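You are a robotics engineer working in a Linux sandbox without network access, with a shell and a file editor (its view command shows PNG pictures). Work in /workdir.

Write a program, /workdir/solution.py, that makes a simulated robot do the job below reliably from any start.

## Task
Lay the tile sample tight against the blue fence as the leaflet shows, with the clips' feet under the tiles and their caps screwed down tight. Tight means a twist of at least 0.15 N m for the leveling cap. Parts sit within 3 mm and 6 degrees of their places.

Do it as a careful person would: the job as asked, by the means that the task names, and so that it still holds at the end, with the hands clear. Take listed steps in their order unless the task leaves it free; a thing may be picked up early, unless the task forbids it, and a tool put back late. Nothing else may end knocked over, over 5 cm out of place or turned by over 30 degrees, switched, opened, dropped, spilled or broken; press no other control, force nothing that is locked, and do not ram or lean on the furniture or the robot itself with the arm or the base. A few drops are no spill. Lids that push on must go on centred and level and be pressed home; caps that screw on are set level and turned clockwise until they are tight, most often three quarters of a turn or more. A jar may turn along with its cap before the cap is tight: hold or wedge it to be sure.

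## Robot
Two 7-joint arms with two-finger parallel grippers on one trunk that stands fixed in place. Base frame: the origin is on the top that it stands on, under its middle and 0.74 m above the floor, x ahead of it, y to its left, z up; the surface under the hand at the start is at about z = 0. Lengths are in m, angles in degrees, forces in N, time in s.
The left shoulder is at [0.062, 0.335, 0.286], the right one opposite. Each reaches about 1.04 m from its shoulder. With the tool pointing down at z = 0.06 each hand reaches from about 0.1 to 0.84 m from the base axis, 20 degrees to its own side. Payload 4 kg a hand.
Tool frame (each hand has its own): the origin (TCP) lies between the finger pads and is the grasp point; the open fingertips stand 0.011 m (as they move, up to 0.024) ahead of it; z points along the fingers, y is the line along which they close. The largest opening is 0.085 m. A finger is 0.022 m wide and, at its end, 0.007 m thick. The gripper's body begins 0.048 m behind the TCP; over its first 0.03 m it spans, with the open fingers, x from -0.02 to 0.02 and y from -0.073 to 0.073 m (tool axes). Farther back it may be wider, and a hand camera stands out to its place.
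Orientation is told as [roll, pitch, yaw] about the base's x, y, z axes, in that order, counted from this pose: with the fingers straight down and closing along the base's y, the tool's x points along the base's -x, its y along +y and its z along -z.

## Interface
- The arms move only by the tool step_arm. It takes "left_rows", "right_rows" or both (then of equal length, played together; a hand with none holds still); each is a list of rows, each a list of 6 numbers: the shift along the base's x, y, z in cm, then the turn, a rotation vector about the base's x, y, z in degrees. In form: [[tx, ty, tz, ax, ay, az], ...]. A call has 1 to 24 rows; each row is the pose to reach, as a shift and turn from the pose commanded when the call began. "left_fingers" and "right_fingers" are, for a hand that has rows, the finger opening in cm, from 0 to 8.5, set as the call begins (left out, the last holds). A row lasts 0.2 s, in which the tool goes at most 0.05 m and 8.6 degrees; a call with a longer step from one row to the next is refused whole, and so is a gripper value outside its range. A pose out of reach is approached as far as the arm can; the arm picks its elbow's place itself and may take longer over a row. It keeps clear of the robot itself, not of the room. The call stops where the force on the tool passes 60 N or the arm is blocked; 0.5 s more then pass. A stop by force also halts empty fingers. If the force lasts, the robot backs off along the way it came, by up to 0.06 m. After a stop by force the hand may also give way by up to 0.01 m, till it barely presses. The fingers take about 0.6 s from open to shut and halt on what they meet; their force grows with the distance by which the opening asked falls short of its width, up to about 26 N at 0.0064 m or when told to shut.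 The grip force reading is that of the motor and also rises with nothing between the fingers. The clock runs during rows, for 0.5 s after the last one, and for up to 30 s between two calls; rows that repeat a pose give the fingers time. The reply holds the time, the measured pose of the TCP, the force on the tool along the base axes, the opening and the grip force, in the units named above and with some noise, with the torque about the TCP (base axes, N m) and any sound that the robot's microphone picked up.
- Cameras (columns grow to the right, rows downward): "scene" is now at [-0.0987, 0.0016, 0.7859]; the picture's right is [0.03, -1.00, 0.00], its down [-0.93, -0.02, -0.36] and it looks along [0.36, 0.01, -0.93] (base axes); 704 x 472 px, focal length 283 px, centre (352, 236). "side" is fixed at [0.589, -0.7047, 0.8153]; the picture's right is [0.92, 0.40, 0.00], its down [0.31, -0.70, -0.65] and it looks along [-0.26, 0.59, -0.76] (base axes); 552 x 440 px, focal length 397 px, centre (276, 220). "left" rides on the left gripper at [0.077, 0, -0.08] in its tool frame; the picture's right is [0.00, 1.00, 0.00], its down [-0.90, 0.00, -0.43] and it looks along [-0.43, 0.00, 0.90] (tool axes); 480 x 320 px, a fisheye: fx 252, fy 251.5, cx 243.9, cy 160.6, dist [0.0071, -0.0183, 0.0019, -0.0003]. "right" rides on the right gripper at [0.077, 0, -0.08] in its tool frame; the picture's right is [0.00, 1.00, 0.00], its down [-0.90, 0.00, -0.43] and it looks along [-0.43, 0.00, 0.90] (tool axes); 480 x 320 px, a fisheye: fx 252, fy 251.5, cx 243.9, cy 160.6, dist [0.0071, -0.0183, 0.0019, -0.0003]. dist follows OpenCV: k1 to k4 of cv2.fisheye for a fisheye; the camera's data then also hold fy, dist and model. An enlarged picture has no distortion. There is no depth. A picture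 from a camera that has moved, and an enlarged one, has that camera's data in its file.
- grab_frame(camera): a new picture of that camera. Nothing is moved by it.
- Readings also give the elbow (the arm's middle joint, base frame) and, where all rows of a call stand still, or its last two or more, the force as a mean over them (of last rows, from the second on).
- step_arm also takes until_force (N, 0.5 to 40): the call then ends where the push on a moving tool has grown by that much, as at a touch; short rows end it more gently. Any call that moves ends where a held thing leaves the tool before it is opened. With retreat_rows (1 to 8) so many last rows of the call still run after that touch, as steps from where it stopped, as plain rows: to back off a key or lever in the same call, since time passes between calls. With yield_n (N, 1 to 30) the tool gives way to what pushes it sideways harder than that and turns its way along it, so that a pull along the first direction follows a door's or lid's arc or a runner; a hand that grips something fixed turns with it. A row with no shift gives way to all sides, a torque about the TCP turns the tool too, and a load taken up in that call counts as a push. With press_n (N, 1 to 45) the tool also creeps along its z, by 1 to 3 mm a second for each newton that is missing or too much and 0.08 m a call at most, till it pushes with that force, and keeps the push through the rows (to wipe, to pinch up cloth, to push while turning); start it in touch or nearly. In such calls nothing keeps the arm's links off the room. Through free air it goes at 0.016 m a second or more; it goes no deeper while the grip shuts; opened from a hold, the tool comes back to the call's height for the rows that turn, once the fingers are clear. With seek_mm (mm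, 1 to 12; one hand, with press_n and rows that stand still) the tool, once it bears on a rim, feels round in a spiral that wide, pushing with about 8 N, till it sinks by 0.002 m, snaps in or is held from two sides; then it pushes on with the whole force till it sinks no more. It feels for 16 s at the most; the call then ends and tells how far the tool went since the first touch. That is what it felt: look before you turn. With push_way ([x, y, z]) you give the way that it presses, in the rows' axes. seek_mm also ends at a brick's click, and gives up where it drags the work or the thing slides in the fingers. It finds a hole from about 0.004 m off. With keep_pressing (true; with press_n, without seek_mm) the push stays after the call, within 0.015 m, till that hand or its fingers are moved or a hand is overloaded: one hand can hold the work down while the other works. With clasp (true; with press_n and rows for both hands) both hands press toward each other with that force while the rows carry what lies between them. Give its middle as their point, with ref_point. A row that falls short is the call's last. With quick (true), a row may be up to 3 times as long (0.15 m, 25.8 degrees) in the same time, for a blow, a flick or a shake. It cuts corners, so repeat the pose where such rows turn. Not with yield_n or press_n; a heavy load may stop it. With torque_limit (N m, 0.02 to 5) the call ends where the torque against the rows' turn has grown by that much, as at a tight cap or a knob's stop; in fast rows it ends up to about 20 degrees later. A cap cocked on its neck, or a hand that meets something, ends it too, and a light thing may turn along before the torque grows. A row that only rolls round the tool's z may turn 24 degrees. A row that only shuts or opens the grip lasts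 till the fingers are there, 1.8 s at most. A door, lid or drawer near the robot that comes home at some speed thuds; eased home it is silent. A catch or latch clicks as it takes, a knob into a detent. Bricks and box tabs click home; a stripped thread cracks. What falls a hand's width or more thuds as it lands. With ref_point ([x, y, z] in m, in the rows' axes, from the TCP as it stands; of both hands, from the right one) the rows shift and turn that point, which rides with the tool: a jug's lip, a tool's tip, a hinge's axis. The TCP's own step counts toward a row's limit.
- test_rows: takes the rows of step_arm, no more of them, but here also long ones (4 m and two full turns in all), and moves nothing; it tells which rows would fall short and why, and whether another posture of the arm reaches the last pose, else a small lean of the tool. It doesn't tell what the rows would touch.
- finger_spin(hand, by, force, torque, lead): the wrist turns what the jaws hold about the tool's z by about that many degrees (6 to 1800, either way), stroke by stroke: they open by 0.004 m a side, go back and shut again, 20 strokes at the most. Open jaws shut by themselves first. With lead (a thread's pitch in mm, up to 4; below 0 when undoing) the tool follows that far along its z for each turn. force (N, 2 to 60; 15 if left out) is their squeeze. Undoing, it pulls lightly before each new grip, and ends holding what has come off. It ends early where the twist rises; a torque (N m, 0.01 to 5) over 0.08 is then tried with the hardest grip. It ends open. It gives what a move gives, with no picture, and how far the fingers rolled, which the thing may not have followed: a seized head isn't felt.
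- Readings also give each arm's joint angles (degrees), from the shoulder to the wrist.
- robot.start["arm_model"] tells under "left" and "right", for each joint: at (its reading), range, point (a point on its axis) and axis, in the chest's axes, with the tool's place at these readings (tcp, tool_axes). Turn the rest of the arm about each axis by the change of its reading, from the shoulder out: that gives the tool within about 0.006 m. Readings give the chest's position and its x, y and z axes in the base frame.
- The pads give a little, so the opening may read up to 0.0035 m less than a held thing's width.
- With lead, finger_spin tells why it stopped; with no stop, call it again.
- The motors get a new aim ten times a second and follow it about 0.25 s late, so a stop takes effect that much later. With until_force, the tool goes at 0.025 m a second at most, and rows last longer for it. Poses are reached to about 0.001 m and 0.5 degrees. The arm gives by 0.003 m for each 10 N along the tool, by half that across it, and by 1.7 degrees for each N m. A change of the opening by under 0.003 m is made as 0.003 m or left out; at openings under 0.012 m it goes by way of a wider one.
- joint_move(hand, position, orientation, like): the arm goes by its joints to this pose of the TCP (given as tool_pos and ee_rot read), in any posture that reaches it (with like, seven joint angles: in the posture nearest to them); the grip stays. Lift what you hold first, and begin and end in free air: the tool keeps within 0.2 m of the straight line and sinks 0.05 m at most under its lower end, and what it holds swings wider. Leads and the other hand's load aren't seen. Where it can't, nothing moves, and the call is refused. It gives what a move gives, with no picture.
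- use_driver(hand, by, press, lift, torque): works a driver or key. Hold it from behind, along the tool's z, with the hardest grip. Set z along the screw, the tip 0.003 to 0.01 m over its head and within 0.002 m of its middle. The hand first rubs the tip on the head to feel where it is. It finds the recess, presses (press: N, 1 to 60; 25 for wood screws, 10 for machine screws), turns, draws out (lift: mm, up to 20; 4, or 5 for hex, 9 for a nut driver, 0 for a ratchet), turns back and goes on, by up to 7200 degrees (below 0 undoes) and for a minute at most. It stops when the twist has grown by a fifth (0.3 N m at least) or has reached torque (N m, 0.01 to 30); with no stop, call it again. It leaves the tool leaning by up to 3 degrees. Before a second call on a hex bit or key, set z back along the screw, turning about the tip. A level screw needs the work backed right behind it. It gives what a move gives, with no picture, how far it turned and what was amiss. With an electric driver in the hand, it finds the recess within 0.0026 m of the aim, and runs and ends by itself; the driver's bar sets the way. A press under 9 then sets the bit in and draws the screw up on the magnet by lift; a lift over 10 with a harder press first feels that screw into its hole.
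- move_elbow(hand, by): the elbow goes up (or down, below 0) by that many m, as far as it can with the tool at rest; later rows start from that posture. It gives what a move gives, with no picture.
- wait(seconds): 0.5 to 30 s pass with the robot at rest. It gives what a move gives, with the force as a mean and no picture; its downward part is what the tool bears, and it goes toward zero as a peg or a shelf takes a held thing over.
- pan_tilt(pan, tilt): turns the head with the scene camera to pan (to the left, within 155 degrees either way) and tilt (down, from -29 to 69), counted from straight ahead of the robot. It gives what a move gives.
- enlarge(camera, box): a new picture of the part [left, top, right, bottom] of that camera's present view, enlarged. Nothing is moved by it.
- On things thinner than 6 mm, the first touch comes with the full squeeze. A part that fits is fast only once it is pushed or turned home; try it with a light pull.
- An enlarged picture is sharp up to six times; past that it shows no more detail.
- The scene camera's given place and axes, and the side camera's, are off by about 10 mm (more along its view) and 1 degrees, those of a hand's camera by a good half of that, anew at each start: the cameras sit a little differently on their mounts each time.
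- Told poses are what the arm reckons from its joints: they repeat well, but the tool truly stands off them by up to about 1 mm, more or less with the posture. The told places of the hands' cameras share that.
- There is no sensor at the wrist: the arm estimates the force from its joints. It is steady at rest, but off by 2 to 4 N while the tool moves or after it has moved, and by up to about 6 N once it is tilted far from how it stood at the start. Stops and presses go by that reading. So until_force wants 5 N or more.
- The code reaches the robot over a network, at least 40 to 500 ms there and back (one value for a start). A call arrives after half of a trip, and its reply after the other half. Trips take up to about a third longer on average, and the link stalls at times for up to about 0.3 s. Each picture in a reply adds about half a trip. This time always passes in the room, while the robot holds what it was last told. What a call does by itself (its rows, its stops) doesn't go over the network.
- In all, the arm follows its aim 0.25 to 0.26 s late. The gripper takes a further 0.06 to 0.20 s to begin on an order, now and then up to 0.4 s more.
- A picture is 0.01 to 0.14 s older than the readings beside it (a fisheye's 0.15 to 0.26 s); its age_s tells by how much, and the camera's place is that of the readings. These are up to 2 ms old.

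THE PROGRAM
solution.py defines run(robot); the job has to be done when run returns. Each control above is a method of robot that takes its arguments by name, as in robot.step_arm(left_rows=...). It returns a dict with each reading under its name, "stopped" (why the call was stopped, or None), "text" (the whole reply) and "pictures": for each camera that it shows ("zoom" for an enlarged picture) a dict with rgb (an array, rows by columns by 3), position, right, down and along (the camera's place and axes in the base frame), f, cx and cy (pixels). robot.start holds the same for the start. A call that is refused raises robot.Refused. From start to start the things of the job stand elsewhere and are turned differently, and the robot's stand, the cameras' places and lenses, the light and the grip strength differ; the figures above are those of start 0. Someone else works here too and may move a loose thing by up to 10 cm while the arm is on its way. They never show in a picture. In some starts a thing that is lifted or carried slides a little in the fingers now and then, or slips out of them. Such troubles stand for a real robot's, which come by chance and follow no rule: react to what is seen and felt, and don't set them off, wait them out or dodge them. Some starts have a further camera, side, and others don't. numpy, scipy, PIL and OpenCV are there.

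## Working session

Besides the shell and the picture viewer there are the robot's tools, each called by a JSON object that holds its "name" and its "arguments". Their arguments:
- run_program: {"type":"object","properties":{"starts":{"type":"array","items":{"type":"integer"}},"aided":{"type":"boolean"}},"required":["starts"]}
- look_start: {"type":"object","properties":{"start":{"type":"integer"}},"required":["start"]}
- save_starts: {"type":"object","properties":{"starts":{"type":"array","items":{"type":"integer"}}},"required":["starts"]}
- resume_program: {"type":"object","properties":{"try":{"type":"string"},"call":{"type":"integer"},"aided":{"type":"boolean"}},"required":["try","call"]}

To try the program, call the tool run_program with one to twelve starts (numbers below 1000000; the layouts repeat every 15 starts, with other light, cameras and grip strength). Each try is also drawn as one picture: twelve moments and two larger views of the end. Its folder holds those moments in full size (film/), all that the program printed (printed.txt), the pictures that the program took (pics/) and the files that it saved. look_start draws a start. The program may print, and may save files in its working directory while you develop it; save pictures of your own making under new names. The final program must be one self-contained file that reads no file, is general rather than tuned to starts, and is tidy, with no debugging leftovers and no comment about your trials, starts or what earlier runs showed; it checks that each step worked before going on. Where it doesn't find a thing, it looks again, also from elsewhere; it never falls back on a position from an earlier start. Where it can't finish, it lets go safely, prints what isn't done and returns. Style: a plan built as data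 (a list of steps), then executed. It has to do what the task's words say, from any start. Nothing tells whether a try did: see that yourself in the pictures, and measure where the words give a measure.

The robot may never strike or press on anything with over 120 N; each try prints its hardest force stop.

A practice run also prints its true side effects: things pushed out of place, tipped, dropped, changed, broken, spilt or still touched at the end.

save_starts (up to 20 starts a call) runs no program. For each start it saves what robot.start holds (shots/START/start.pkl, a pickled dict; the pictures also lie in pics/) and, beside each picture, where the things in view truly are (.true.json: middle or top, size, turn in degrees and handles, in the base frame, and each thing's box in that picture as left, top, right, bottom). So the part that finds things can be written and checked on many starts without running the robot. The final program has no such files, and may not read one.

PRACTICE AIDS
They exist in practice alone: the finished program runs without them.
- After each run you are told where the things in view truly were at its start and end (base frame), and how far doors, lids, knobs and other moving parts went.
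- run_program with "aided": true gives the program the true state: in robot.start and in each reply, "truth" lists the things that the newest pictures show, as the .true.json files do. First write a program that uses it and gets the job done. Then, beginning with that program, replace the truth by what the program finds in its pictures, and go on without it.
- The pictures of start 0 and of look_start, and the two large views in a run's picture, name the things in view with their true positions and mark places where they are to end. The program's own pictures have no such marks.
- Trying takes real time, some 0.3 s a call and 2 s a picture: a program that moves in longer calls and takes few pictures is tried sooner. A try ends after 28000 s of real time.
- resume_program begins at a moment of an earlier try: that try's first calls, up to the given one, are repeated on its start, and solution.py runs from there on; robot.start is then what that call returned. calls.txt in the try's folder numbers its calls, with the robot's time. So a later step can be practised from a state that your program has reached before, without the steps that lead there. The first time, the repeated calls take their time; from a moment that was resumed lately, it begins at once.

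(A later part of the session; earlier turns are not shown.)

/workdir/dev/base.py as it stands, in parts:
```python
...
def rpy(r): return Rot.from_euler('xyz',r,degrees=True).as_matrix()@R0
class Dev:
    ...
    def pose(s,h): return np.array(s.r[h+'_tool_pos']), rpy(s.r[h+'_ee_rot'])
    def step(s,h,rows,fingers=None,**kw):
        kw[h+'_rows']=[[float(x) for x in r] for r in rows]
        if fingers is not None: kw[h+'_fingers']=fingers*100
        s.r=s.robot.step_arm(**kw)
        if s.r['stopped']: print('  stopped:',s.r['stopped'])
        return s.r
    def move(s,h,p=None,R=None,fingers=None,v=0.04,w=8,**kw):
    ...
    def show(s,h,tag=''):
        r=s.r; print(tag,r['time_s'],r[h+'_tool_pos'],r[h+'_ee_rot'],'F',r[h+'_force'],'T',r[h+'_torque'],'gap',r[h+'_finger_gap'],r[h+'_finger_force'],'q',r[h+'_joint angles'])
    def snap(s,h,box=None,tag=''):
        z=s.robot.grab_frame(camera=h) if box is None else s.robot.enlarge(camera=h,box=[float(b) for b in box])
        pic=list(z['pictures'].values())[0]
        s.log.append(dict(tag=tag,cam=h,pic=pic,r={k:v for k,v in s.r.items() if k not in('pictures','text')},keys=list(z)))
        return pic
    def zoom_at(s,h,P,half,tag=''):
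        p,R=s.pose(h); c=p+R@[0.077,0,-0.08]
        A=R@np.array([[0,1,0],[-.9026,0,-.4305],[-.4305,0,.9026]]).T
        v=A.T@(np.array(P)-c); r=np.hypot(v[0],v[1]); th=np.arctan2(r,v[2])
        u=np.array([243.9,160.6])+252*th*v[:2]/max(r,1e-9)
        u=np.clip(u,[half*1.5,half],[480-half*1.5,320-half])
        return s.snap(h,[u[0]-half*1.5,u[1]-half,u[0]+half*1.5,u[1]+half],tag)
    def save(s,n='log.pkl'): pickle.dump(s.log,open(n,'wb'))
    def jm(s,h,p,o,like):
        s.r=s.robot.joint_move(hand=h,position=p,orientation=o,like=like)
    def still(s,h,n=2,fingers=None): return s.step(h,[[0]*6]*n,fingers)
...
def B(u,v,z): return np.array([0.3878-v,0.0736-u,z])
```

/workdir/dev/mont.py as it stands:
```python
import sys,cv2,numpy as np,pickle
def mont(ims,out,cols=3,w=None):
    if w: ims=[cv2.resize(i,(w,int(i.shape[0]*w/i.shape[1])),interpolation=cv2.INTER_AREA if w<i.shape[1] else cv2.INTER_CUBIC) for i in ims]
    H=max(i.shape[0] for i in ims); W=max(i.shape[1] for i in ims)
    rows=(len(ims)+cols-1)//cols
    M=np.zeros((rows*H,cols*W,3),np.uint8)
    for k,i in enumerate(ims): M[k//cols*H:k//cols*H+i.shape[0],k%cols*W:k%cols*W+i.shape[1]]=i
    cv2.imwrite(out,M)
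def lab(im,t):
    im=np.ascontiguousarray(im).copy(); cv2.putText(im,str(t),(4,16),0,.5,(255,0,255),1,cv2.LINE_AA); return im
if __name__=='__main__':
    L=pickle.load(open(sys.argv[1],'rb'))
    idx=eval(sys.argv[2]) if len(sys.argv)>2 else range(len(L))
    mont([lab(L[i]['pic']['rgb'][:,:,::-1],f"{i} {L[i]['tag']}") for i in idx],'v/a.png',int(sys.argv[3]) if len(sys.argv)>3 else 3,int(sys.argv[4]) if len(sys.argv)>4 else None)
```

View /workdir/v/a.png

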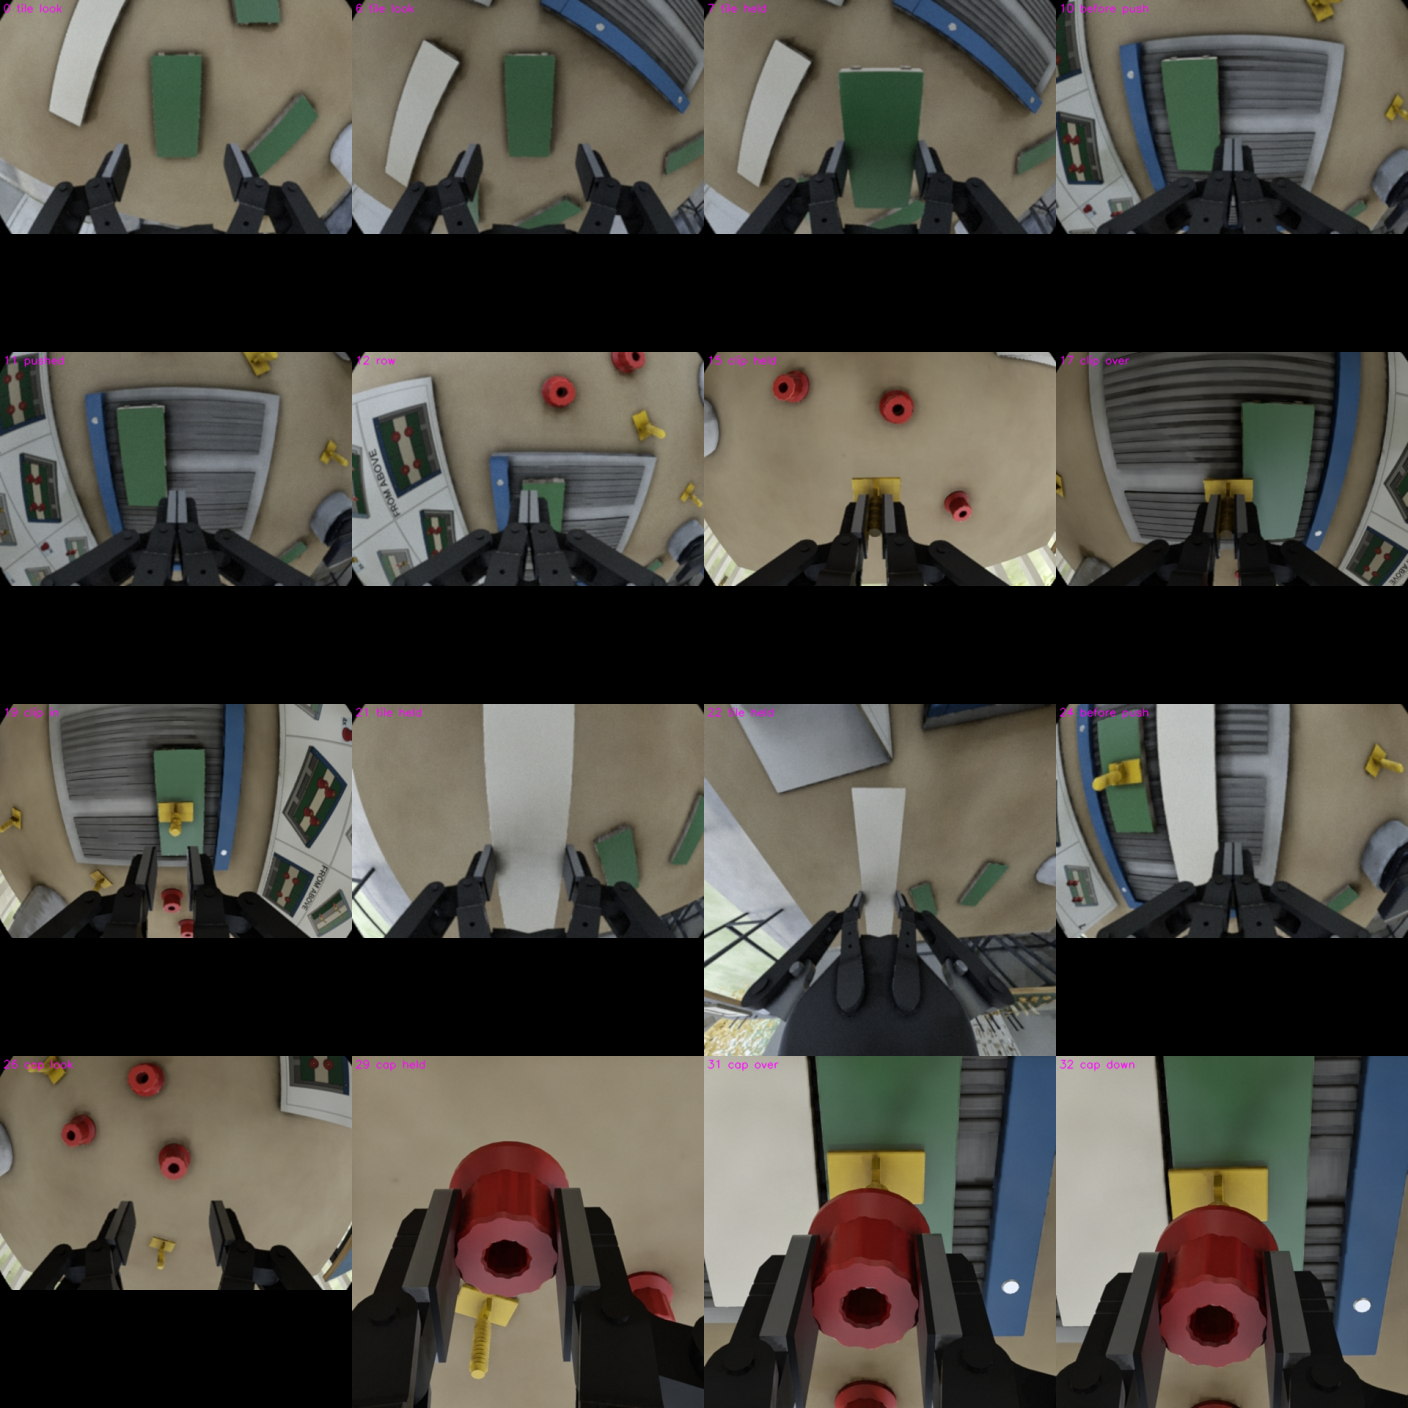

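```bash
cd /workdir; sed -n 40,56p runs/008_start0/calls.txt | tr '\n' ';'
cat dev/base.py - > solution.py <<'E'
def T(d,tag):
    print('  truth',tag,[(t['name'].split()[1],t['centre'],t['yaw'],t['tilt']) for t in d.robot.grab_frame(camera='scene')['truth'] if 0.15<t['centre'][0]<.41 and -.2<t['centre'][1]<.1])
def run(robot):
    d=Dev(robot); Y=lambda a:rpy([0,0,a])
    d.move('left',[0.40,0.3,0.36]); d.move('right',[0.36,-0.40,0.38])
    d.jm('right',[0.33,-0.45,0.30],[0,0,-90],[-10,10,0,90,0,80,90])
    d.jm('left',[0.38,0.25,0.25],[0,0,100],[0,10,0,90,0,80,90])
    h='left'; c=[.362,.198]; yaw=119; u=.1895; v=.06
    for z in (.12,.09,.07,.05,.04):
        d.move(h,[*c,z],Y(yaw),.07); print(z,[(t['centre'],t['yaw']) for t in robot.grab_frame(camera='scene')['truth'] if 'green' in t['name']])
    t=min([t for t in robot.grab_frame(camera='scene')['truth'] if 'green' in t['name']],key=lambda t:np.linalg.norm(np.array(t['centre'][:2])-c)); c=t['centre'][:2]; yaw=t['yaw']%180
    d.move(h,[*c,.04],Y(yaw)); d.move(h,[*c,.0225]); d.still(h,3,.04); d.show(h,'grip'); d.move(h,[*c,.10])
    d.move(h,B(u,v,.10),Y(90)); d.move(h,B(u,v,.045)); d.move(h,B(u,v,.034),v=.003,until_force=5); d.show(h,'down')
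    d.still(h,3,.058); d.move(h,B(u,v,.09)); d.move(h,B(u,v+.025+.014,.09),fingers=0.0); T(d,'set')
    d.move(h,B(u,v+.025+.014,.0425)); d.still(h); d.show(h,'ready')
    for i in range(12):
        d.step(h,[[.2,0,0,0,0,0],[.4,0,0,0,0,0]]); d.show(h,'push')
        if d.r[h+'_force'][0]<-25: break
    T(d,'pushed'); d.snap(h)
    d.step(h,[[-1,0,0,0,0,0]]); d.show(h,'back'); T(d,'back')
E
```

```text
40 53.7 s enlarge;41 56.2 s step_arm;42 57.2 s step_arm;43 58.3 s step_arm;44 58.4 s grab_frame;45 60.1 s step_arm;46 61.6 s step_arm;47 62.6 s step_arm;48 64.0 s step_arm;49 65.1 s step_arm;50 65.2 s grab_frame;51 65.4 s grab_frame;52 66.6 s step_arm;53 68.3 s step_arm;54 69.3 s step_arm;55 70.5 s step_arm;56 71.5 s step_arm;
```

{"name": "run_program", "arguments": {"starts": [0], "aided": true}}

```text
start 0: the program ran to its end; ended at 54 s after 44 calls; force stops 0; side effects: none; picture: runs/009_start0/film.png
truly, at the start (base frame, m): short green floor tile middle [0.076, 0.124, 0.005], turned -131.0 degrees; short green floor tile middle [0.235, 0.364, 0.005], turned -106.0 degrees; short green floor tile middle [0.362, 0.198, 0.005], turned -61.0 degrees; short green floor tile middle [0.378, 0.373, 0.005], turned -70.0 degrees; long cream floor tile middle [0.493, 0.304, 0.005], turned -97.0 degrees; leveling clip middle [0.07, -0.129, 0.023], turned 156.0 degrees; leveling clip middle [0.216, -0.241, 0.023], turned -148.0 degrees; leveling clip middle [0.333, -0.413, 0.023], turned -95.0 degrees; leveling clip middle [0.337, -0.501, 0.023], turned -113.0 degrees; leveling cap middle [0.331, -0.273, 0.014], turned -64.0 degrees; leveling cap middle [0.25, -0.322, 0.014], turned 96.0 degrees; leveling cap middle [0.358, -0.362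, 0.014], turned -165.0 degrees; leveling cap middle [0.433, -0.493, 0.014], turned 101.0 degrees; tile leaflet middle [0.561, -0.084, 0.133], turned -86.0 degrees
truly, at the end (base frame, m): short green floor tile middle [0.076, 0.124, 0.005], turned -131.0 degrees; short green floor tile middle [0.235, 0.364, 0.005], turned -106.0 degrees; short green floor tile middle [0.363, -0.117, 0.02], turned -90.0 degrees; short green floor tile middle [0.378, 0.373, 0.005], turned -70.0 degrees; long cream floor tile middle [0.493, 0.304, 0.005], turned -97.0 degrees; leveling clip middle [0.07, -0.129, 0.023], turned 156.0 degrees; leveling clip middle [0.216, -0.241, 0.023], turned -148.0 degrees; leveling clip middle [0.333, -0.413, 0.023], turned -95.0 degrees; leveling clip middle [0.337, -0.501, 0.023], turned -113.0 degrees; leveling cap middle [0.331, -0.273, 0.014], turned -64.0 degrees; leveling cap middle [0.25, -0.322, 0.014], turned 96.0 degrees; leveling cap middle [0.358, -0.362, 0.014], turned -165.0 degrees; leveling cap middle [0.433, -0.493, 0.014], turned 101.0 degrees; tile leaflet middle [0.561, -0.084, 0.133], turned -86.0 degrees
 line, as far along as the tool got
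down 33.1 [0.328, -0.1161, 0.0378] [-0.1, 0.1, 90.1] F [-2.0, 1.3, 3.2] T [-0.07, -0.37, 0.11] gap 0.0496 22.7 q [57.2, 46.5, -2.8, 90.3, 3.1, 43.2, 28.6]
  truth set [('green', [0.328, -0.116, 0.02], -90.0, 0)]
ready 39.5 [0.2889, -0.1157, 0.0427] [0.0, 0.0, 90.1] F [-1.2, 1.0, 1.7] T [-0.36, -0.22, 0.03] gap 0.0 15.8 q [60.5, 44.3, -3.5, 94.4, 3.7, 41.5, 24.1]
push 40.6 [0.2928, -0.1156, 0.043] [0.0, 0.0, 90.1] F [-2.3, -0.2, 1.8] T [-0.25, -0.32, -0.02] gap 0.0 15.7 q [60.1, 44.4, -3.6, 94.0, 3.7, 41.7, 24.5]
push 41.6 [0.2963, -0.1159, 0.0437] [0.0, 0.0, 90.1] F [-3.5, 1.0, 3.0] T [-0.34, -0.24, -0.07] gap 0.0 16.2 q [59.7, 44.5, -3.6, 93.5, 3.7, 42.1, 24.9]
push 42.7 [0.3002, -0.1158, 0.0438] [0.0, 0.0, 90.1] F [-4.3, 1.6, 3.6] T [-0.49, -0.34, -0.14] gap 0.0 15.2 q [59.2, 44.7, -3.7, 93.1, 3.8, 42.3, 25.3]
push 43.8 [0.3046, -0.1162, 0.0437] [0.0, 0.1, 90.1] F [-5.0, 0.8, 5.3] T [-0.37, -0.45, -0.14] gap 0.0 15.3 q [58.8, 44.8, -3.7, 92.7, 3.8, 42.5, 25.6]
push 44.8 [0.3085, -0.1163, 0.0439] [0.0, 0.1, 90.1] F [-4.3, 0.8, 5.6] T [-0.32, -0.3, -0.1] gap 0.0 16.2 q [58.4, 45.1, -3.8, 92.2, 3.9, 42.8, 26.0]
push 45.9 [0.3132, -0.116, 0.0437] [0.0, 0.1, 90.1] F [-4.2, 0.1, 5.1] T [-0.35, -0.41, -0.07] gap 0.0 16.4 q [57.9, 45.2, -3.8, 91.8, 3.9, 43.0, 26.4]
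push 46.9 [0.3163, -0.1158, 0.0439] [0.0, 0.1, 90.1] F [-4.6, 0.5, 3.0] T [-0.31, -0.56, -0.01] gap 0.0 15.9 q [57.6, 45.4, -3.9, 91.4, 3.9, 43.3, 26.7]
push 48.0 [0.321, -0.1158, 0.0435] [0.0, 0.1, 90.2] F [-3.9, 0.9, 5.1] T [-0.33, -0.31, 0.02] gap 0.0 15.7 q [57.1, 45.6, -3.9, 90.9, 4.0, 43.6, 27.1]
push 49.1 [0.3244, -0.116, 0.0438] [0.0, 0.0, 90.1] F [-4.8, 0.3, 3.8] T [-0.25, -0.29, 0.02] gap 0.0 16.1 q [56.8, 45.8, -3.9, 90.5, 4.0, 43.8, 27.5]
push 50.1 [0.328, -0.1158, 0.0438] [0.0, 0.1, 90.1] F [-5.6, 0.6, 4.4] T [-0.32, -0.41, -0.02] gap 0.0 15.9 q [56.4, 46.0, -4.0, 90.1, 4.1, 44.1, 27.8]
push 51.2 [0.3321, -0.1159, 0.0438] [0.0, 0.0, 90.1] F [-6.4, 1.0, 4.3] T [-0.42, -0.46, -0.07] gap 0.0 16.3 q [56.0, 46.2, -4.0, 89.6, 4.1, 44.4, 28.1]
push 52.2 [0.3326, -0.1159, 0.0439] [0.4, 0.0, 90.0] F [-11.1, 1.9, 5.6] T [-0.38, -0.36, -0.08] gap 0.0 15.8 q [55.6, 46.3, -4.3, 89.2, 4.0, 44.8, 28.5]
  truth pushed [('green', [0.363, -0.117, 0.02], -90.0, 0)]
back 53.5 [0.3269, -0.1157, 0.0429] [0.0, 0.0, 90.2] F [-0.9, -0.8, 1.5] T [0.18, -0.07, 0.01] gap 0.0 15.1 q [56.5, 46.0, -4.0, 90.2, 4.2, 43.9, 27.5]
  truth back [('green', [0.363, -0.117, 0.02], -90.0, 0)]
```

```bash
cd /workdir; head -5 runs/009_start0/printed.txt | cut -c1-200; tail -3 runs/009_start0/calls.txt
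cat dev/base.py - > solution.py <<'E'
def T(d,tag):
    print('  truth',tag,[(t['name'].split()[1],t['centre'],t['yaw'],t['tilt']) for t in d.robot.grab_frame(camera='scene')['truth'] if 0.15<t['centre'][0]<.41 and -.2<t['centre'][1]<.1])
def run(robot):
    d=Dev(robot); Y=lambda a:rpy([0,0,a]); h='left'
    d.move(h,d.pose(h)[0]+[0,0,.08]); d.move(h,[.38,.37,.2])
    h='right'; c=[.333,-.413]; d.move(h,[*c,.12],Y(-95),.03)
    d.move(h,[*c,.044]); d.still(h,4,0); d.show(h,'grip'); d.move(h,[*c,.12])
    d.move(h,B(.1875,.08,.12),Y(-90)); d.move(h,B(.1875,.08,.064)); d.still(h); d.snap(h,tag='clip over'); d.zoom_at(h,B(.1875,.08,.02),60,'clip over');T(d,'clip over')
    d.move(h,B(.1875,.08,.052),v=.003,until_force=5); d.show(h,'down'); z=d.pose(h)[0][2]; d.zoom_at(h,B(.1875,.08,.02),60,'clip down')
    d.move(h,B(.1875,.050,z),v=.004,until_force=12); d.show(h,'in'); T(d,'clip in'); d.still(h,3,.02); d.move(h,B(.1875,.05,.13)); d.still(h); d.snap(h,tag='clip in');T(d,'clip in')
    d.move(h,[.33,-.45,.2])
    h='left'; c=[.493,.304]; u=.127; v=.11
    d.move(h,[*c,.10],Y(83),.07); d.move(h,[*c,.0225],until_force=8); d.still(h,3,.04); d.show(h,'grip'); d.move(h,[*c,.10])
    d.move(h,B(u,v,.10),Y(90)); d.move(h,B(u,v,.045)); d.move(h,B(u,v,.034),v=.003,until_force=5); d.show(h,'down')
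    d.still(h,3,.058); d.move(h,B(u,v,.09)); d.move(h,B(u,v+.025+.014,.09),fingers=0.0); T(d,'set')
    d.move(h,B(u,v+.025+.014,.0425)); d.move(h,B(u,.102+.0055-.003,.0425),v=.004,until_force=18); d.show(h,'pushed'); d.step(h,[[-.8,0,0,0,0,0],[-.8,0,4,0,0,0],[-.8,0,8,0,0,0]]); d.still(h); d.snap(h,tag='pushed'); T(d,'pushed')
    d.move('left',[.38,.37,.2])
    h='right'; c=[.358,-.362]; d.move(h,[*c,.12],Y(-90),.05)
    d.move(h,[*c,.034],until_force=8); d.still(h,4,0.015); d.show(h,'grip'); d.move(h,[*c,.12])
    d.move(h,B(.1875,.051,.12)); d.still(h); d.zoom_at(h,B(.1875,.051,.06),60,'cap over'); d.move(h,B(.1875,.051,.100)); d.still(h); d.zoom_at(h,B(.1875,.051,.06),60,'cap over');T(d,'cap over')
    d.move(h,B(.1875,.051,.055),v=.003,until_force=6); d.show(h,'cap down'); T(d,'cap down'); d.zoom_at(h,B(.1875,.051,.05),60,'cap down')
    d.save()
E
```

```text
0.12 [([0.076, 0.124, 0.005], -131.0), ([0.235, 0.364, 0.005], -106.0), ([0.362, 0.198, 0.005], -61.0), ([0.378, 0.373, 0.005], -70.0)]
0.09 [([0.076, 0.124, 0.005], -131.0), ([0.235, 0.364, 0.005], -106.0), ([0.362, 0.198, 0.005], -61.0), ([0.378, 0.373, 0.005], -70.0)]
0.07 [([0.076, 0.124, 0.005], -131.0), ([0.235, 0.364, 0.005], -106.0), ([0.362, 0.198, 0.005], -61.0), ([0.378, 0.373, 0.005], -70.0)]
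0.05 [([0.076, 0.124, 0.005], -131.0), ([0.235, 0.364, 0.005], -106.0), ([0.362, 0.198, 0.005], -61.0), ([0.378, 0.373, 0.005], -70.0)]
0.04 [([0.076, 0.124, 0.005], -131.0), ([0.235, 0.364, 0.005], -106.0), ([0.362, 0.198, 0.005], -61.0), ([0.378, 0.373, 0.005], -70.0)]
42 52.6 s grab_frame
43 53.5 s step_arm
44 53.7 s grab_frame
```

{"name": "resume_program", "arguments": {"try": "009_start0", "call": 43, "aided": true}}

```text
start 0: the program ran to its end; ended at 134 s after 54 calls; force stops 0; side effects: lev clip2 is still touched; lev cap2 is still touched; picture: runs/010_start0/film.png
truly, at the start (base frame, m): short green floor tile middle [0.076, 0.124, 0.005], turned -131.0 degrees; short green floor tile middle [0.235, 0.364, 0.005], turned -106.0 degrees; short green floor tile middle [0.362, 0.198, 0.005], turned -61.0 degrees; short green floor tile middle [0.378, 0.373, 0.005], turned -70.0 degrees; long cream floor tile middle [0.493, 0.304, 0.005], turned -97.0 degrees; leveling clip middle [0.07, -0.129, 0.023], turned 156.0 degrees; leveling clip middle [0.216, -0.241, 0.023], turned -148.0 degrees; leveling clip middle [0.333, -0.413, 0.023], turned -95.0 degrees; leveling clip middle [0.337, -0.501, 0.023], turned -113.0 degrees; leveling cap middle [0.331, -0.273, 0.014], turned -64.0 degrees; leveling cap middle [0.25, -0.322, 0.014], turned 96.0 degrees; leveling cap middle [0.358, -0.362, 0.014], turned -165.0 degrees; leveling cap middle [0.433, -0.493, 0.014], turned 101.0 degrees; tile leaflet middle [0.561, -0.084, 0.133], turned -86.0 degrees
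truly, at the end (base frame, m): short green floor tile middle [0.076, 0.124, 0.005], turned -131.0 degrees; short green floor tile middle [0.235, 0.364, 0.005], turned -106.0 degrees; short green floor tile middle [0.363, -0.117, 0.02], turned -90.0 degrees; short green floor tile middle [0.378, 0.373, 0.005], turned -70.0 degrees; long cream floor tile middle [0.31, -0.06, 0.022], turned -108.0 degrees; leveling clip middle [0.07, -0.129, 0.023], turned 156.0 degrees; leveling clip middle [0.216, -0.241, 0.023], turned -148.0 degrees; leveling clip middle [0.319, -0.124, 0.039], turned -101.0 degrees; leveling clip middle [0.337, -0.501, 0.023], turned -113.0 degrees; leveling cap middle [0.331, -0.273, 0.014], turned -64.0 degrees; leveling cap middle [0.25, -0.322, 0.014], turned 96.0 degrees; leveling cap middle [0.338, -0.113, 0.066], turned -165.0 degrees; leveling cap middle [0.433, -0.493, 0.014], turned 101.0 degrees; tile leaflet middle [0.561, -0.084, 0.133], turned -86.0 degrees
 (right hand): the force on the tool changed by as much as was asked; the commanded pose now lies on the row's line, as far along as the tool got
in 73.6 [0.3211, -0.1138, 0.0597] [-0.6, 0.0, -89.7] F [-3.0, -0.4, -2.5] T [0.08, -0.11, 0.0] gap 0.0097 26.1 q [42.2, 29.2, 4.1, 125.4, -5.5, 26.0, 56.6]
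  truth clip in [('green', [0.363, -0.117, 0.02], -90.0, 0), ('clip', [0.321, -0.114, 0.039], -90.0, 1)]
  truth clip in [('green', [0.363, -0.117, 0.02], -90.0, 0), ('clip', [0.32, -0.111, 0.037], -91.0, 10)]
grip 89.7 [0.4931, 0.3037, 0.0227] [0.1, -0.2, 83.0] F [0.4, 2.4, 3.4] T [-0.31, 0.24, -0.14] gap 0.0496 23.5 q [3.7, 40.9, 0.4, 108.7, -0.1, 30.4, 93.6]
  stopped: stopped in row 4 (left hand): the force on the tool changed by as much as was asked; the commanded pose now lies on the row's line, as far along as the tool got
down 97.8 [0.2781, -0.0535, 0.0392] [-0.3, 0.0, 89.8] F [-3.0, 0.9, -1.6] T [-0.29, -0.49, 0.09] gap 0.0496 22.8 q [62.8, 39.4, 3.5, 107.3, -3.5, 33.4, 33.0]
  truth set [('green', [0.363, -0.117, 0.02], -90.0, 0), ('cream', [0.278, -0.054, 0.021], -90.0, 2), ('clip', [0.32, -0.115, 0.038], -90.0, 1)]
  stopped: stopped in row 12 (left hand): the force on the tool changed by as much as was asked; the commanded pose now lies on the row's line, as far along as the tool got
pushed 106.7 [0.2733, -0.0528, 0.0431] [0.2, -0.2, 89.7] F [-5.0, 1.8, 1.7] T [-0.14, -0.45, 0.05] gap 0.0 20.4 q [61.7, 38.8, 1.6, 107.2, -2.0, 34.2, 31.4]
  truth pushed [('green', [0.363, -0.117, 0.02], -90.0, 0), ('cream', [0.31, -0.06, 0.022], -108.0, 4), ('clip', [0.319, -0.124, 0.039], -101.0, 1)]
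grip 122.3 [0.3578, -0.3622, 0.0337] [0.0, -0.1, -90.2] F [0.6, 0.7, -2.1] T [0.0, 0.05, 0.14] gap 0.026 24.8 q [-0.9, 30.9, 7.2, 134.0, -13.4, 15.7, 109.7]
  truth cap over [('green', [0.363, -0.117, 0.02], -90.0, 0), ('cream', [0.31, -0.06, 0.022], -108.0, 4), ('clip', [0.319, -0.124, 0.039], -101.0, 1), ('cap', [0.337, -0.114, 0.08], -165.0, 0)]
  stopped: stopped in row 8 (right hand): the force on the tool changed by as much as was asked; the commanded pose now lies on the row's line, as far along as the tool got
cap down 133.0 [0.338, -0.1138, 0.0855] [0.0, 0.1, -89.8] F [-0.3, 0.8, -0.6] T [-0.21, -0.03, 0.06] gap 0.026 25.6 q [44.7, 26.4, 9.4, 122.3, -8.1, 31.9, 60.8]
  truth cap down [('green', [0.363, -0.117, 0.02], -90.0, 0), ('cream', [0.31, -0.06, 0.022], -108.0, 4), ('clip', [0.319, -0.124, 0.039], -101.0, 1), ('cap', [0.338, -0.113, 0.066], -165.0, 0)]
```

```bash
cd /workdir; head -n 6 runs/010_start0/printed.txt | sed 's/ q \[.*//; s/the force on the tool changed.*/force/' | cut -c1-200; python3 dev/mont.py runs/010_start0/log.pkl "[1,2,3]" 3
```

```text
grip 63.7 [0.3329, -0.4123, 0.0442] [-0.1, 0.1, -94.9] F [0.6, -0.3, -1.1] T [-0.02, -0.02, -0.03] gap 0.0097 26.1
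  truth clip over [('green', [0.363, -0.117, 0.02], -90.0, 0), ('clip', [0.308, -0.114, 0.043], -90.0, 0)]
  stopped: stopped in row 3 (right hand): force
down 71.3 [0.3079, -0.1141, 0.0595] [0.1, 0.1, -90.0] F [-0.1, 0.3, -0.7] T [-0.02, -0.11, 0.14] gap 0.0097 26.0
  stopped: stopped in row 7 (right hand): force
in 73.6 [0.3211, -0.1138, 0.0597] [-0.6, 0.0, -89.7] F [-3.0, -0.4, -2.5] T [0.08, -0.11, 0.0] gap 0.0097 26.1
```

View /workdir/v/a.png

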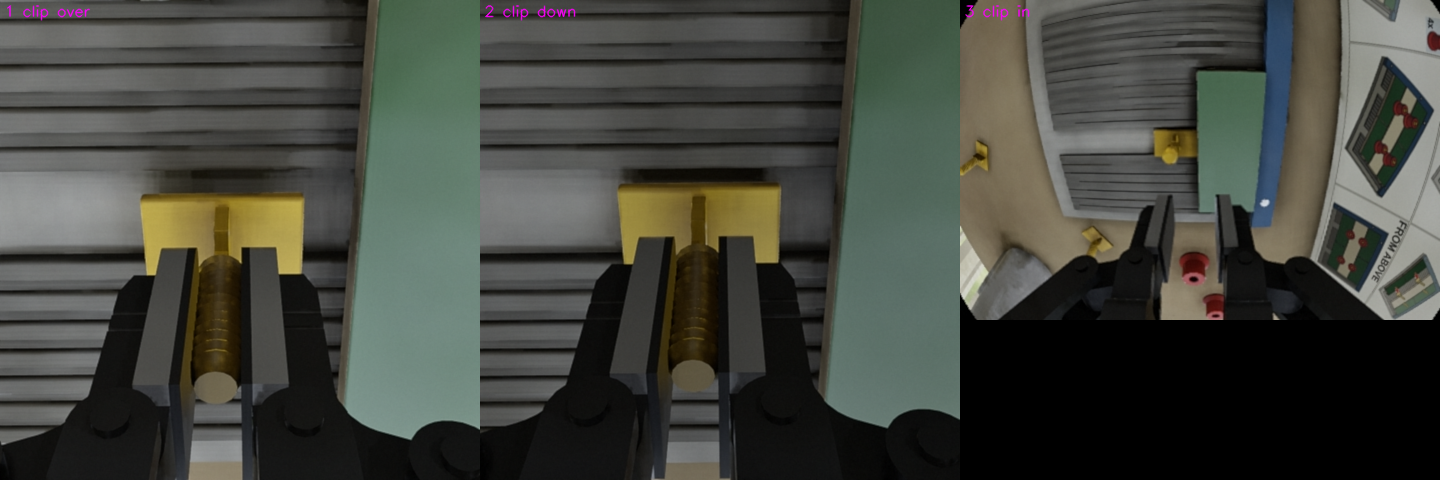

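```bash
cd /workdir; sed -i 's/B(.1875,/B(.1862,/g' solution.py
```

```text
(no output)
```

{"name": "resume_program", "arguments": {"try": "009_start0", "call": 43, "aided": true}}

```text
start 0: the program ran to its end; ended at 131 s after 54 calls; force stops 0; side effects: lev cap2 is still touched; picture: runs/011_start0/film.png
truly, at the start (base frame, m): short green floor tile middle [0.076, 0.124, 0.005], turned -131.0 degrees; short green floor tile middle [0.235, 0.364, 0.005], turned -106.0 degrees; short green floor tile middle [0.362, 0.198, 0.005], turned -61.0 degrees; short green floor tile middle [0.378, 0.373, 0.005], turned -70.0 degrees; long cream floor tile middle [0.493, 0.304, 0.005], turned -97.0 degrees; leveling clip middle [0.07, -0.129, 0.023], turned 156.0 degrees; leveling clip middle [0.216, -0.241, 0.023], turned -148.0 degrees; leveling clip middle [0.333, -0.413, 0.023], turned -95.0 degrees; leveling clip middle [0.337, -0.501, 0.023], turned -113.0 degrees; leveling cap middle [0.331, -0.273, 0.014], turned -64.0 degrees; leveling cap middle [0.25, -0.322, 0.014], turned 96.0 degrees; leveling cap middle [0.358, -0.362, 0.014], turned -165.0 degrees; leveling cap middle [0.433, -0.493, 0.014], turned 101.0 degrees; tile leaflet middle [0.561, -0.084, 0.133], turned -86.0 degrees
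truly, at the end (base frame, m): short green floor tile middle [0.076, 0.124, 0.005], turned -131.0 degrees; short green floor tile middle [0.235, 0.364, 0.005], turned -106.0 degrees; short green floor tile middle [0.363, -0.117, 0.02], turned -90.0 degrees; short green floor tile middle [0.378, 0.373, 0.005], turned -70.0 degrees; long cream floor tile middle [0.311, -0.053, 0.02], turned -90.0 degrees; leveling clip middle [0.07, -0.129, 0.023], turned 156.0 degrees; leveling clip middle [0.216, -0.241, 0.023], turned -148.0 degrees; leveling clip middle [0.337, -0.113, 0.035], turned -90.0 degrees; leveling clip middle [0.337, -0.501, 0.023], turned -113.0 degrees; leveling cap middle [0.331, -0.273, 0.014], turned -64.0 degrees; leveling cap middle [0.25, -0.322, 0.014], turned 96.0 degrees; leveling cap middle [0.337, -0.112, 0.07], turned -165.0 degrees; leveling cap middle [0.433, -0.493, 0.014], turned 101.0 degrees; tile leaflet middle [0.561, -0.084, 0.133], turned -86.0 degrees
stopped: stopped in row 5 (right hand): the force on the tool changed by as much as was asked; the commanded pose now lies on the row's line, as far along as the tool got
down 71.9 [0.3089, -0.1128, 0.056] [0.0, 0.0, -89.9] F [-0.6, 0.6, -0.2] T [-0.11, -0.19, 0.05] gap 0.0097 25.8 q [45.0, 29.0, 5.5, 127.5, -6.5, 23.7, 55.8]
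in 74.4 [0.3368, -0.1128, 0.056] [0.0, 0.0, -89.9] F [0.1, 0.5, -2.9] T [-0.21, -0.06, 0.0] gap 0.0097 25.5 q [41.7, 30.5, 5.1, 123.6, -5.9, 26.2, 58.1]
  truth clip in [('green', [0.363, -0.117, 0.02], -90.0, 0), ('clip', [0.337, -0.113, 0.035], -90.0, 0)]
  truth clip in [('green', [0.363, -0.117, 0.02], -90.0, 0), ('clip', [0.337, -0.113, 0.035], -90.0, 0)]
grip 90.7 [0.493, 0.303, 0.0218] [0.2, -0.1, 83.0] F [-1.4, 0.7, 0.5] T [-0.04, -0.2, 0.18] gap 0.0496 23.4 q [3.7, 41.0, 0.3, 108.7, -0.1, 30.4, 93.6]
  stopped: stopped in row 4 (left hand): the force on the tool changed by as much as was asked; the commanded pose now lies on the row's line, as far along as the tool got
down 97.3 [0.2772, -0.0534, 0.0373] [-0.1, 0.0, 89.9] F [-0.9, 1.2, -0.6] T [-0.24, -0.12, 0.13] gap 0.0496 23.2 q [62.3, 39.5, 2.8, 107.3, -3.0, 33.2, 32.4]
  truth set [('green', [0.363, -0.117, 0.02], -90.0, 0), ('cream', [0.277, -0.053, 0.02], -90.0, 0), ('clip', [0.337, -0.113, 0.035], -90.0, 0)]
pushed 105.6 [0.2806, -0.0543, 0.0439] [0.1, 0.0, 89.8] F [-8.3, 0.4, 5.2] T [-0.27, -0.08, -0.06] gap 0.0 20.8 q [60.6, 39.1, 1.1, 106.4, -1.3, 34.6, 31.4]
  truth pushed [('green', [0.363, -0.117, 0.02], -90.0, 0), ('cream', [0.311, -0.053, 0.02], -90.0, 0), ('clip', [0.337, -0.113, 0.035], -90.0, 0)]
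grip 119.9 [0.3575, -0.362, 0.0334] [0.0, 0.0, -89.9] F [0.4, 1.8, 1.0] T [-0.21, 0.03, 0.03] gap 0.026 25.5 q [-0.7, 31.0, 7.5, 134.0, -14.4, 15.7, 111.1]
  truth cap over [('green', [0.363, -0.117, 0.02], -90.0, 0), ('cream', [0.311, -0.053, 0.02], -90.0, 0), ('clip', [0.337, -0.113, 0.035], -90.0, 0), ('cap', [0.337, -0.112, 0.081], -165.0, 0)]
  stopped: stopped in row 6 (right hand): the force on the tool changed by as much as was asked; the commanded pose now lies on the row's line, as far along as the tool got
cap down 130.2 [0.3365, -0.1127, 0.0895] [0.0, 0.0, -89.9] F [0.3, -1.0, -2.9] T [0.14, 0.04, -0.01] gap 0.026 25.3 q [45.1, 25.8, 9.5, 122.0, -7.6, 32.8, 59.9]
  truth cap down [('green', [0.363, -0.117, 0.02], -90.0, 0), ('cream', [0.311, -0.053, 0.02], -90.0, 0), ('clip', [0.337, -0.113, 0.035], -90.0, 0), ('cap', [0.337, -0.112, 0.07], -165.0, 0)]
```

```bash
cd /workdir; tail -3 runs/011_start0/calls.txt
cat dev/base.py - > solution.py <<'E'
def T(d,tag):
    print('  truth',tag,[(t['name'].split()[1],t['centre'],t['yaw'],t['tilt']) for t in d.robot.grab_frame(camera='scene')['truth'] if 0.15<t['centre'][0]<.41 and -.2<t['centre'][1]<.1])
def extra(r): return [l for l in r['text'].split('\n') if not l.startswith(('left','right_','chest','head','time'))]
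def run(robot):
    d=Dev(robot); Y=lambda a:rpy([0,0,a]); h='right'
    d.still(h)
    d.step(h,[[0]*6]*8,press_n=6); d.show(h,'press'); print(extra(d.r)); T(d,'press'); d.zoom_at(h,d.pose(h)[0]-[0,0,.02],60,'press')
    for k in range(4):
        d.step(h,[[0,0,0,0,0,-15*i] for i in range(1,5)],press_n=5); d.show(h,'turn'); print(extra(d.r)); T(d,'turn')
    for k in range(2):
        d.r=robot.finger_spin(hand=h,by=360,force=15,torque=.2,lead=3); d.show(h,'spin'); print(extra(d.r)); T(d,'spin'); d.zoom_at(h,d.pose(h)[0]-[0,0,.02],60,'spin')
    d.save()
E
```

```text
95 130.2 s step_arm
96 130.4 s grab_frame
97 130.6 s enlarge
```

{"name": "resume_program", "arguments": {"try": "011_start0", "call": 96, "aided": true}}

```text
start 0: the program ran to its end; ended at 208 s after 18 calls; force stops 0; side effects: none; picture: runs/012_start0/film.png
truly, at the start (base frame, m): short green floor tile middle [0.076, 0.124, 0.005], turned -131.0 degrees; short green floor tile middle [0.235, 0.364, 0.005], turned -106.0 degrees; short green floor tile middle [0.362, 0.198, 0.005], turned -61.0 degrees; short green floor tile middle [0.378, 0.373, 0.005], turned -70.0 degrees; long cream floor tile middle [0.493, 0.304, 0.005], turned -97.0 degrees; leveling clip middle [0.07, -0.129, 0.023], turned 156.0 degrees; leveling clip middle [0.216, -0.241, 0.023], turned -148.0 degrees; leveling clip middle [0.333, -0.413, 0.023], turned -95.0 degrees; leveling clip middle [0.337, -0.501, 0.023], turned -113.0 degrees; leveling cap middle [0.331, -0.273, 0.014], turned -64.0 degrees; leveling cap middle [0.25, -0.322, 0.014], turned 96.0 degrees; leveling cap middle [0.358, -0.362, 0.014], turned -165.0 degrees; leveling cap middle [0.433, -0.493, 0.014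], turned 101.0 degrees; tile leaflet middle [0.561, -0.084, 0.133], turned -86.0 degrees
truly, at the end (base frame, m): short green floor tile middle [0.076, 0.124, 0.005], turned -131.0 degrees; short green floor tile middle [0.235, 0.364, 0.005], turned -106.0 degrees; short green floor tile middle [0.362, -0.117, 0.02], turned -90.0 degrees; short green floor tile middle [0.378, 0.373, 0.005], turned -70.0 degrees; long cream floor tile middle [0.309, -0.053, 0.02], turned -91.0 degrees; leveling clip middle [0.07, -0.129, 0.023], turned 156.0 degrees; leveling clip middle [0.216, -0.241, 0.023], turned -148.0 degrees; leveling clip middle [0.335, -0.112, 0.035], turned -93.0 degrees; leveling clip middle [0.337, -0.501, 0.023], turned -113.0 degrees; leveling cap middle [0.331, -0.273, 0.014], turned -64.0 degrees; leveling cap middle [0.25, -0.322, 0.014], turned 96.0 degrees; leveling cap middle [0.335, -0.112, 0.042], turned -39.0 degrees; leveling cap middle [0.433, -0.493, 0.014], turned 101.0 degrees; tile leaflet middle [0.561, -0.084, 0.133], turned -86.0 degrees
], -90.0, 0), ('cap', [0.337, -0.112, 0.049], -165.0, 0)]
turn 136.5 [0.3367, -0.1124, 0.0676] [-0.3, 0.1, -150.0] F [-0.5, -0.7, 5.0] T [0.1, -0.01, 0.03] gap 0.026 25.3 q [55.3, 30.0, 23.7, 123.7, -23.8, 30.6, 16.2]
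["right joints allow a turn about the tool's z of: [240.0, -250.0]"]
  truth turn [('green', [0.363, -0.117, 0.02], -90.0, 0), ('cream', [0.311, -0.053, 0.02], -90.0, 0), ('clip', [0.337, -0.112, 0.035], -91.0, 0), ('cap', [0.337, -0.112, 0.048], 135.0, 0)]
turn 138.9 [0.3366, -0.1123, 0.0671] [0.0, 0.2, 150.2] F [0.3, 0.1, 4.3] T [0.04, 0.07, 0.03] gap 0.026 25.0 q [67.0, 33.2, 39.7, 124.0, -37.1, 35.1, -30.3]
["right joints allow a turn about the tool's z of: [180.0, -310.0]"]
  truth turn [('green', [0.363, -0.117, 0.02], -90.0, 0), ('cream', [0.311, -0.053, 0.02], -90.0, 0), ('clip', [0.337, -0.112, 0.035], -91.0, 0), ('cap', [0.337, -0.112, 0.048], 75.0, 0)]
turn 141.4 [0.3367, -0.1125, 0.0667] [-0.1, -0.2, 90.1] F [-0.3, 0.2, 3.9] T [-0.19, 0.01, 0.13] gap 0.026 25.2 q [75.8, 38.3, 54.2, 124.5, -48.9, 42.0, -77.9]
["right joints allow a turn about the tool's z of: [120.0, -360.0]"]
  truth turn [('green', [0.363, -0.117, 0.02], -90.0, 0), ('cream', [0.311, -0.053, 0.02], -90.0, 0), ('clip', [0.337, -0.112, 0.035], -91.0, 0), ('cap', [0.337, -0.112, 0.047], 15.0, 0)]
turn 143.8 [0.3369, -0.1123, 0.0665] [0.1, 0.1, 30.3] F [-1.2, 0.6, 3.6] T [0.12, -0.09, 0.1] gap 0.026 24.5 q [82.3, 45.5, 67.0, 124.4, -57.3, 51.4, -128.9]
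["right joints allow a turn about the tool's z of: [60.0, -360.0]"]
  truth turn [('green', [0.363, -0.117, 0.02], -90.0, 0), ('cream', [0.311, -0.053, 0.02], -90.0, 0), ('clip', [0.337, -0.112, 0.035], -92.0, 0), ('cap', [0.337, -0.112, 0.047], -45.0, 0)]
spin 175.5 [0.3346, -0.1135, 0.0659] [0.0, -0.2, 30.0] F [0.1, 0.4, -1.5] T [-0.07, -0.13, 0.11] gap 0.0388 0.1 q [76.1, 38.3, 54.4, 124.9, -49.2, 41.7, -137.7]
['fingers rolled: 360.0', 'strokes: 3']
  truth spin [('green', [0.362, -0.117, 0.02], -90.0, 0), ('cream', [0.309, -0.053, 0.02], -91.0, 0), ('clip', [0.335, -0.113, 0.035], -93.0, 0), ('cap', [0.335, -0.113, 0.045], -42.0, 0)]
spin 207.7 [0.3345, -0.1127, 0.0635] [0.3, 0.0, 29.7] F [-0.2, -0.8, -1.9] T [0.1, -0.03, 0.1] gap 0.0392 0.0 q [72.6, 36.6, 49.0, 124.7, -46.3, 39.0, -141.1]
['fingers rolled: 360.0', 'strokes: 3']
  truth spin [('green', [0.362, -0.117, 0.02], -90.0, 0), ('cream', [0.309, -0.053, 0.02], -91.0, 0), ('clip', [0.335, -0.112, 0.035], -93.0, 0), ('cap', [0.335, -0.112, 0.042], -39.0, 0)]
```

```bash
cd /workdir; head -n 3 runs/012_start0/printed.txt | cut -c1-300; cat runs/012_start0/calls.txt | tail -18 | tr '\n' ';'; python3 dev/mont.py runs/012_start0/log.pkl "[0,1,2]" 3
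```

```text
press 133.8 [0.3369, -0.1124, 0.068] [0.0, 0.0, -90.0] F [-0.9, -0.3, 5.2] T [-0.09, -0.05, 0.12] gap 0.026 25.1 q [44.2, 28.8, 8.3, 123.1, -8.4, 28.6, 60.6]
["right joints allow a turn about the tool's z of: [300.0, -190.0]"]
  truth press [('green', [0.363, -0.117, 0.02], -90.0, 0), ('cream', [0.311, -0.053, 0.02], -90.0, 0), ('clip', [0.337, -0.112, 0.035], -90.0, 0), ('cap', [0.337, -0.112, 0.049], -165.0, 0)]
97 131.5 s step_arm;98 133.8 s step_arm;99 133.9 s grab_frame;100 134.2 s enlarge;101 136.5 s step_arm;102 136.6 s grab_frame;103 138.9 s step_arm;104 139.1 s grab_frame;105 141.4 s step_arm;106 141.5 s grab_frame;107 143.8 s step_arm;108 144.0 s grab_frame;109 175.5 s finger_spin;110 175.6 s grab_frame;111 175.9 s enlarge;112 207.7 s finger_spin;113 207.8 s grab_frame;114 208.0 s enlarge;
```

View /workdir/v/a.png

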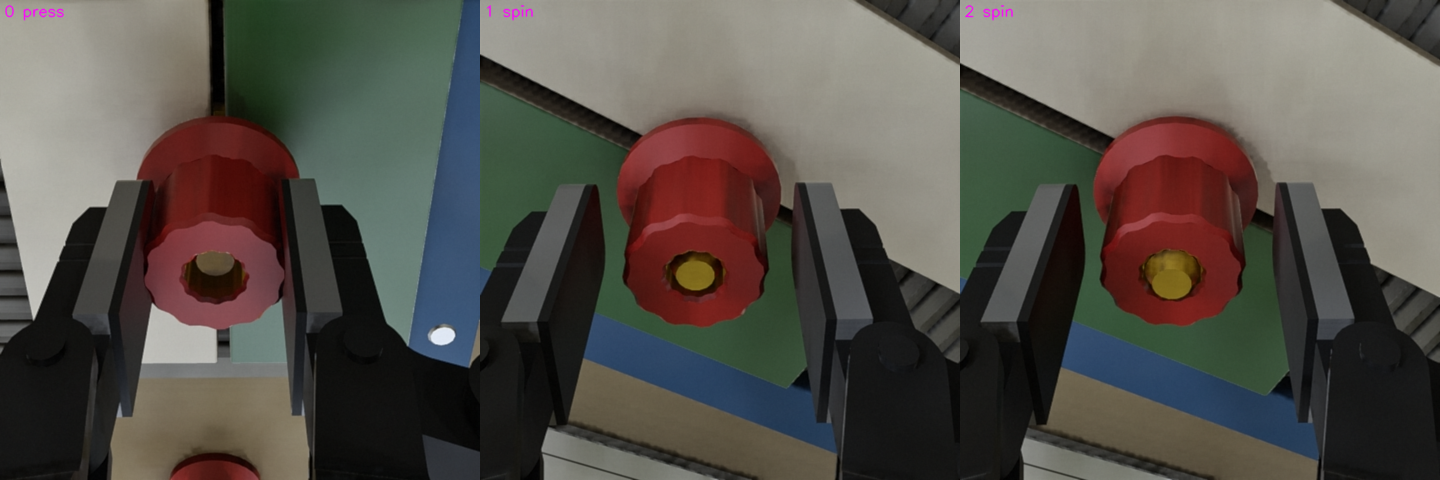

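```bash
cd /workdir
cat dev/base.py - > solution.py <<'E'
def T(d,tag):
    print('  truth',tag,[(t['name'].split()[1],t['centre'],t['yaw'],t['tilt']) for t in d.robot.grab_frame(camera='scene')['truth'] if 0.15<t['centre'][0]<.41 and -.2<t['centre'][1]<.1])
def extra(r): return [l for l in r['text'].split('\n') if not l.startswith(('left','right','chest','head','time'))]
def run(robot):
    d=Dev(robot); Y=lambda a:rpy([0,0,a]); h='right'
    c=d.pose(h)[0][:2]
    def turn(a,**kw):
        n=int(np.ceil(abs(a)/20)); e=(c-d.pose(h)[0][:2])*100*0
        return d.step(h,[[e[0],e[1],0,0,0,a*i/n] for i in range(1,n+1)],**kw)
    turn(-100,press_n=5); d.show(h,'turn')
    for k in range(9):
        d.still(h,2,.036); turn(200); d.move(h,[*c,d.pose(h)[0][2]]); d.still(h,3,.015); d.show(h,'grip')
        r=turn(-200,press_n=5,torque_limit=.12); d.show(h,'turn'); print(extra(r))
        if r['stopped']: break
    T(d,'seated')
    for k in range(14):
        r=d.step(h,[[0,0,0,0,0,-2.5*i] for i in (1,2,2,2)]); d.show(h,'more'); print(extra(r) or '',end='')
        if k%4==3: T(d,'more')
    d.save()
E
```

```text
(no output)
```

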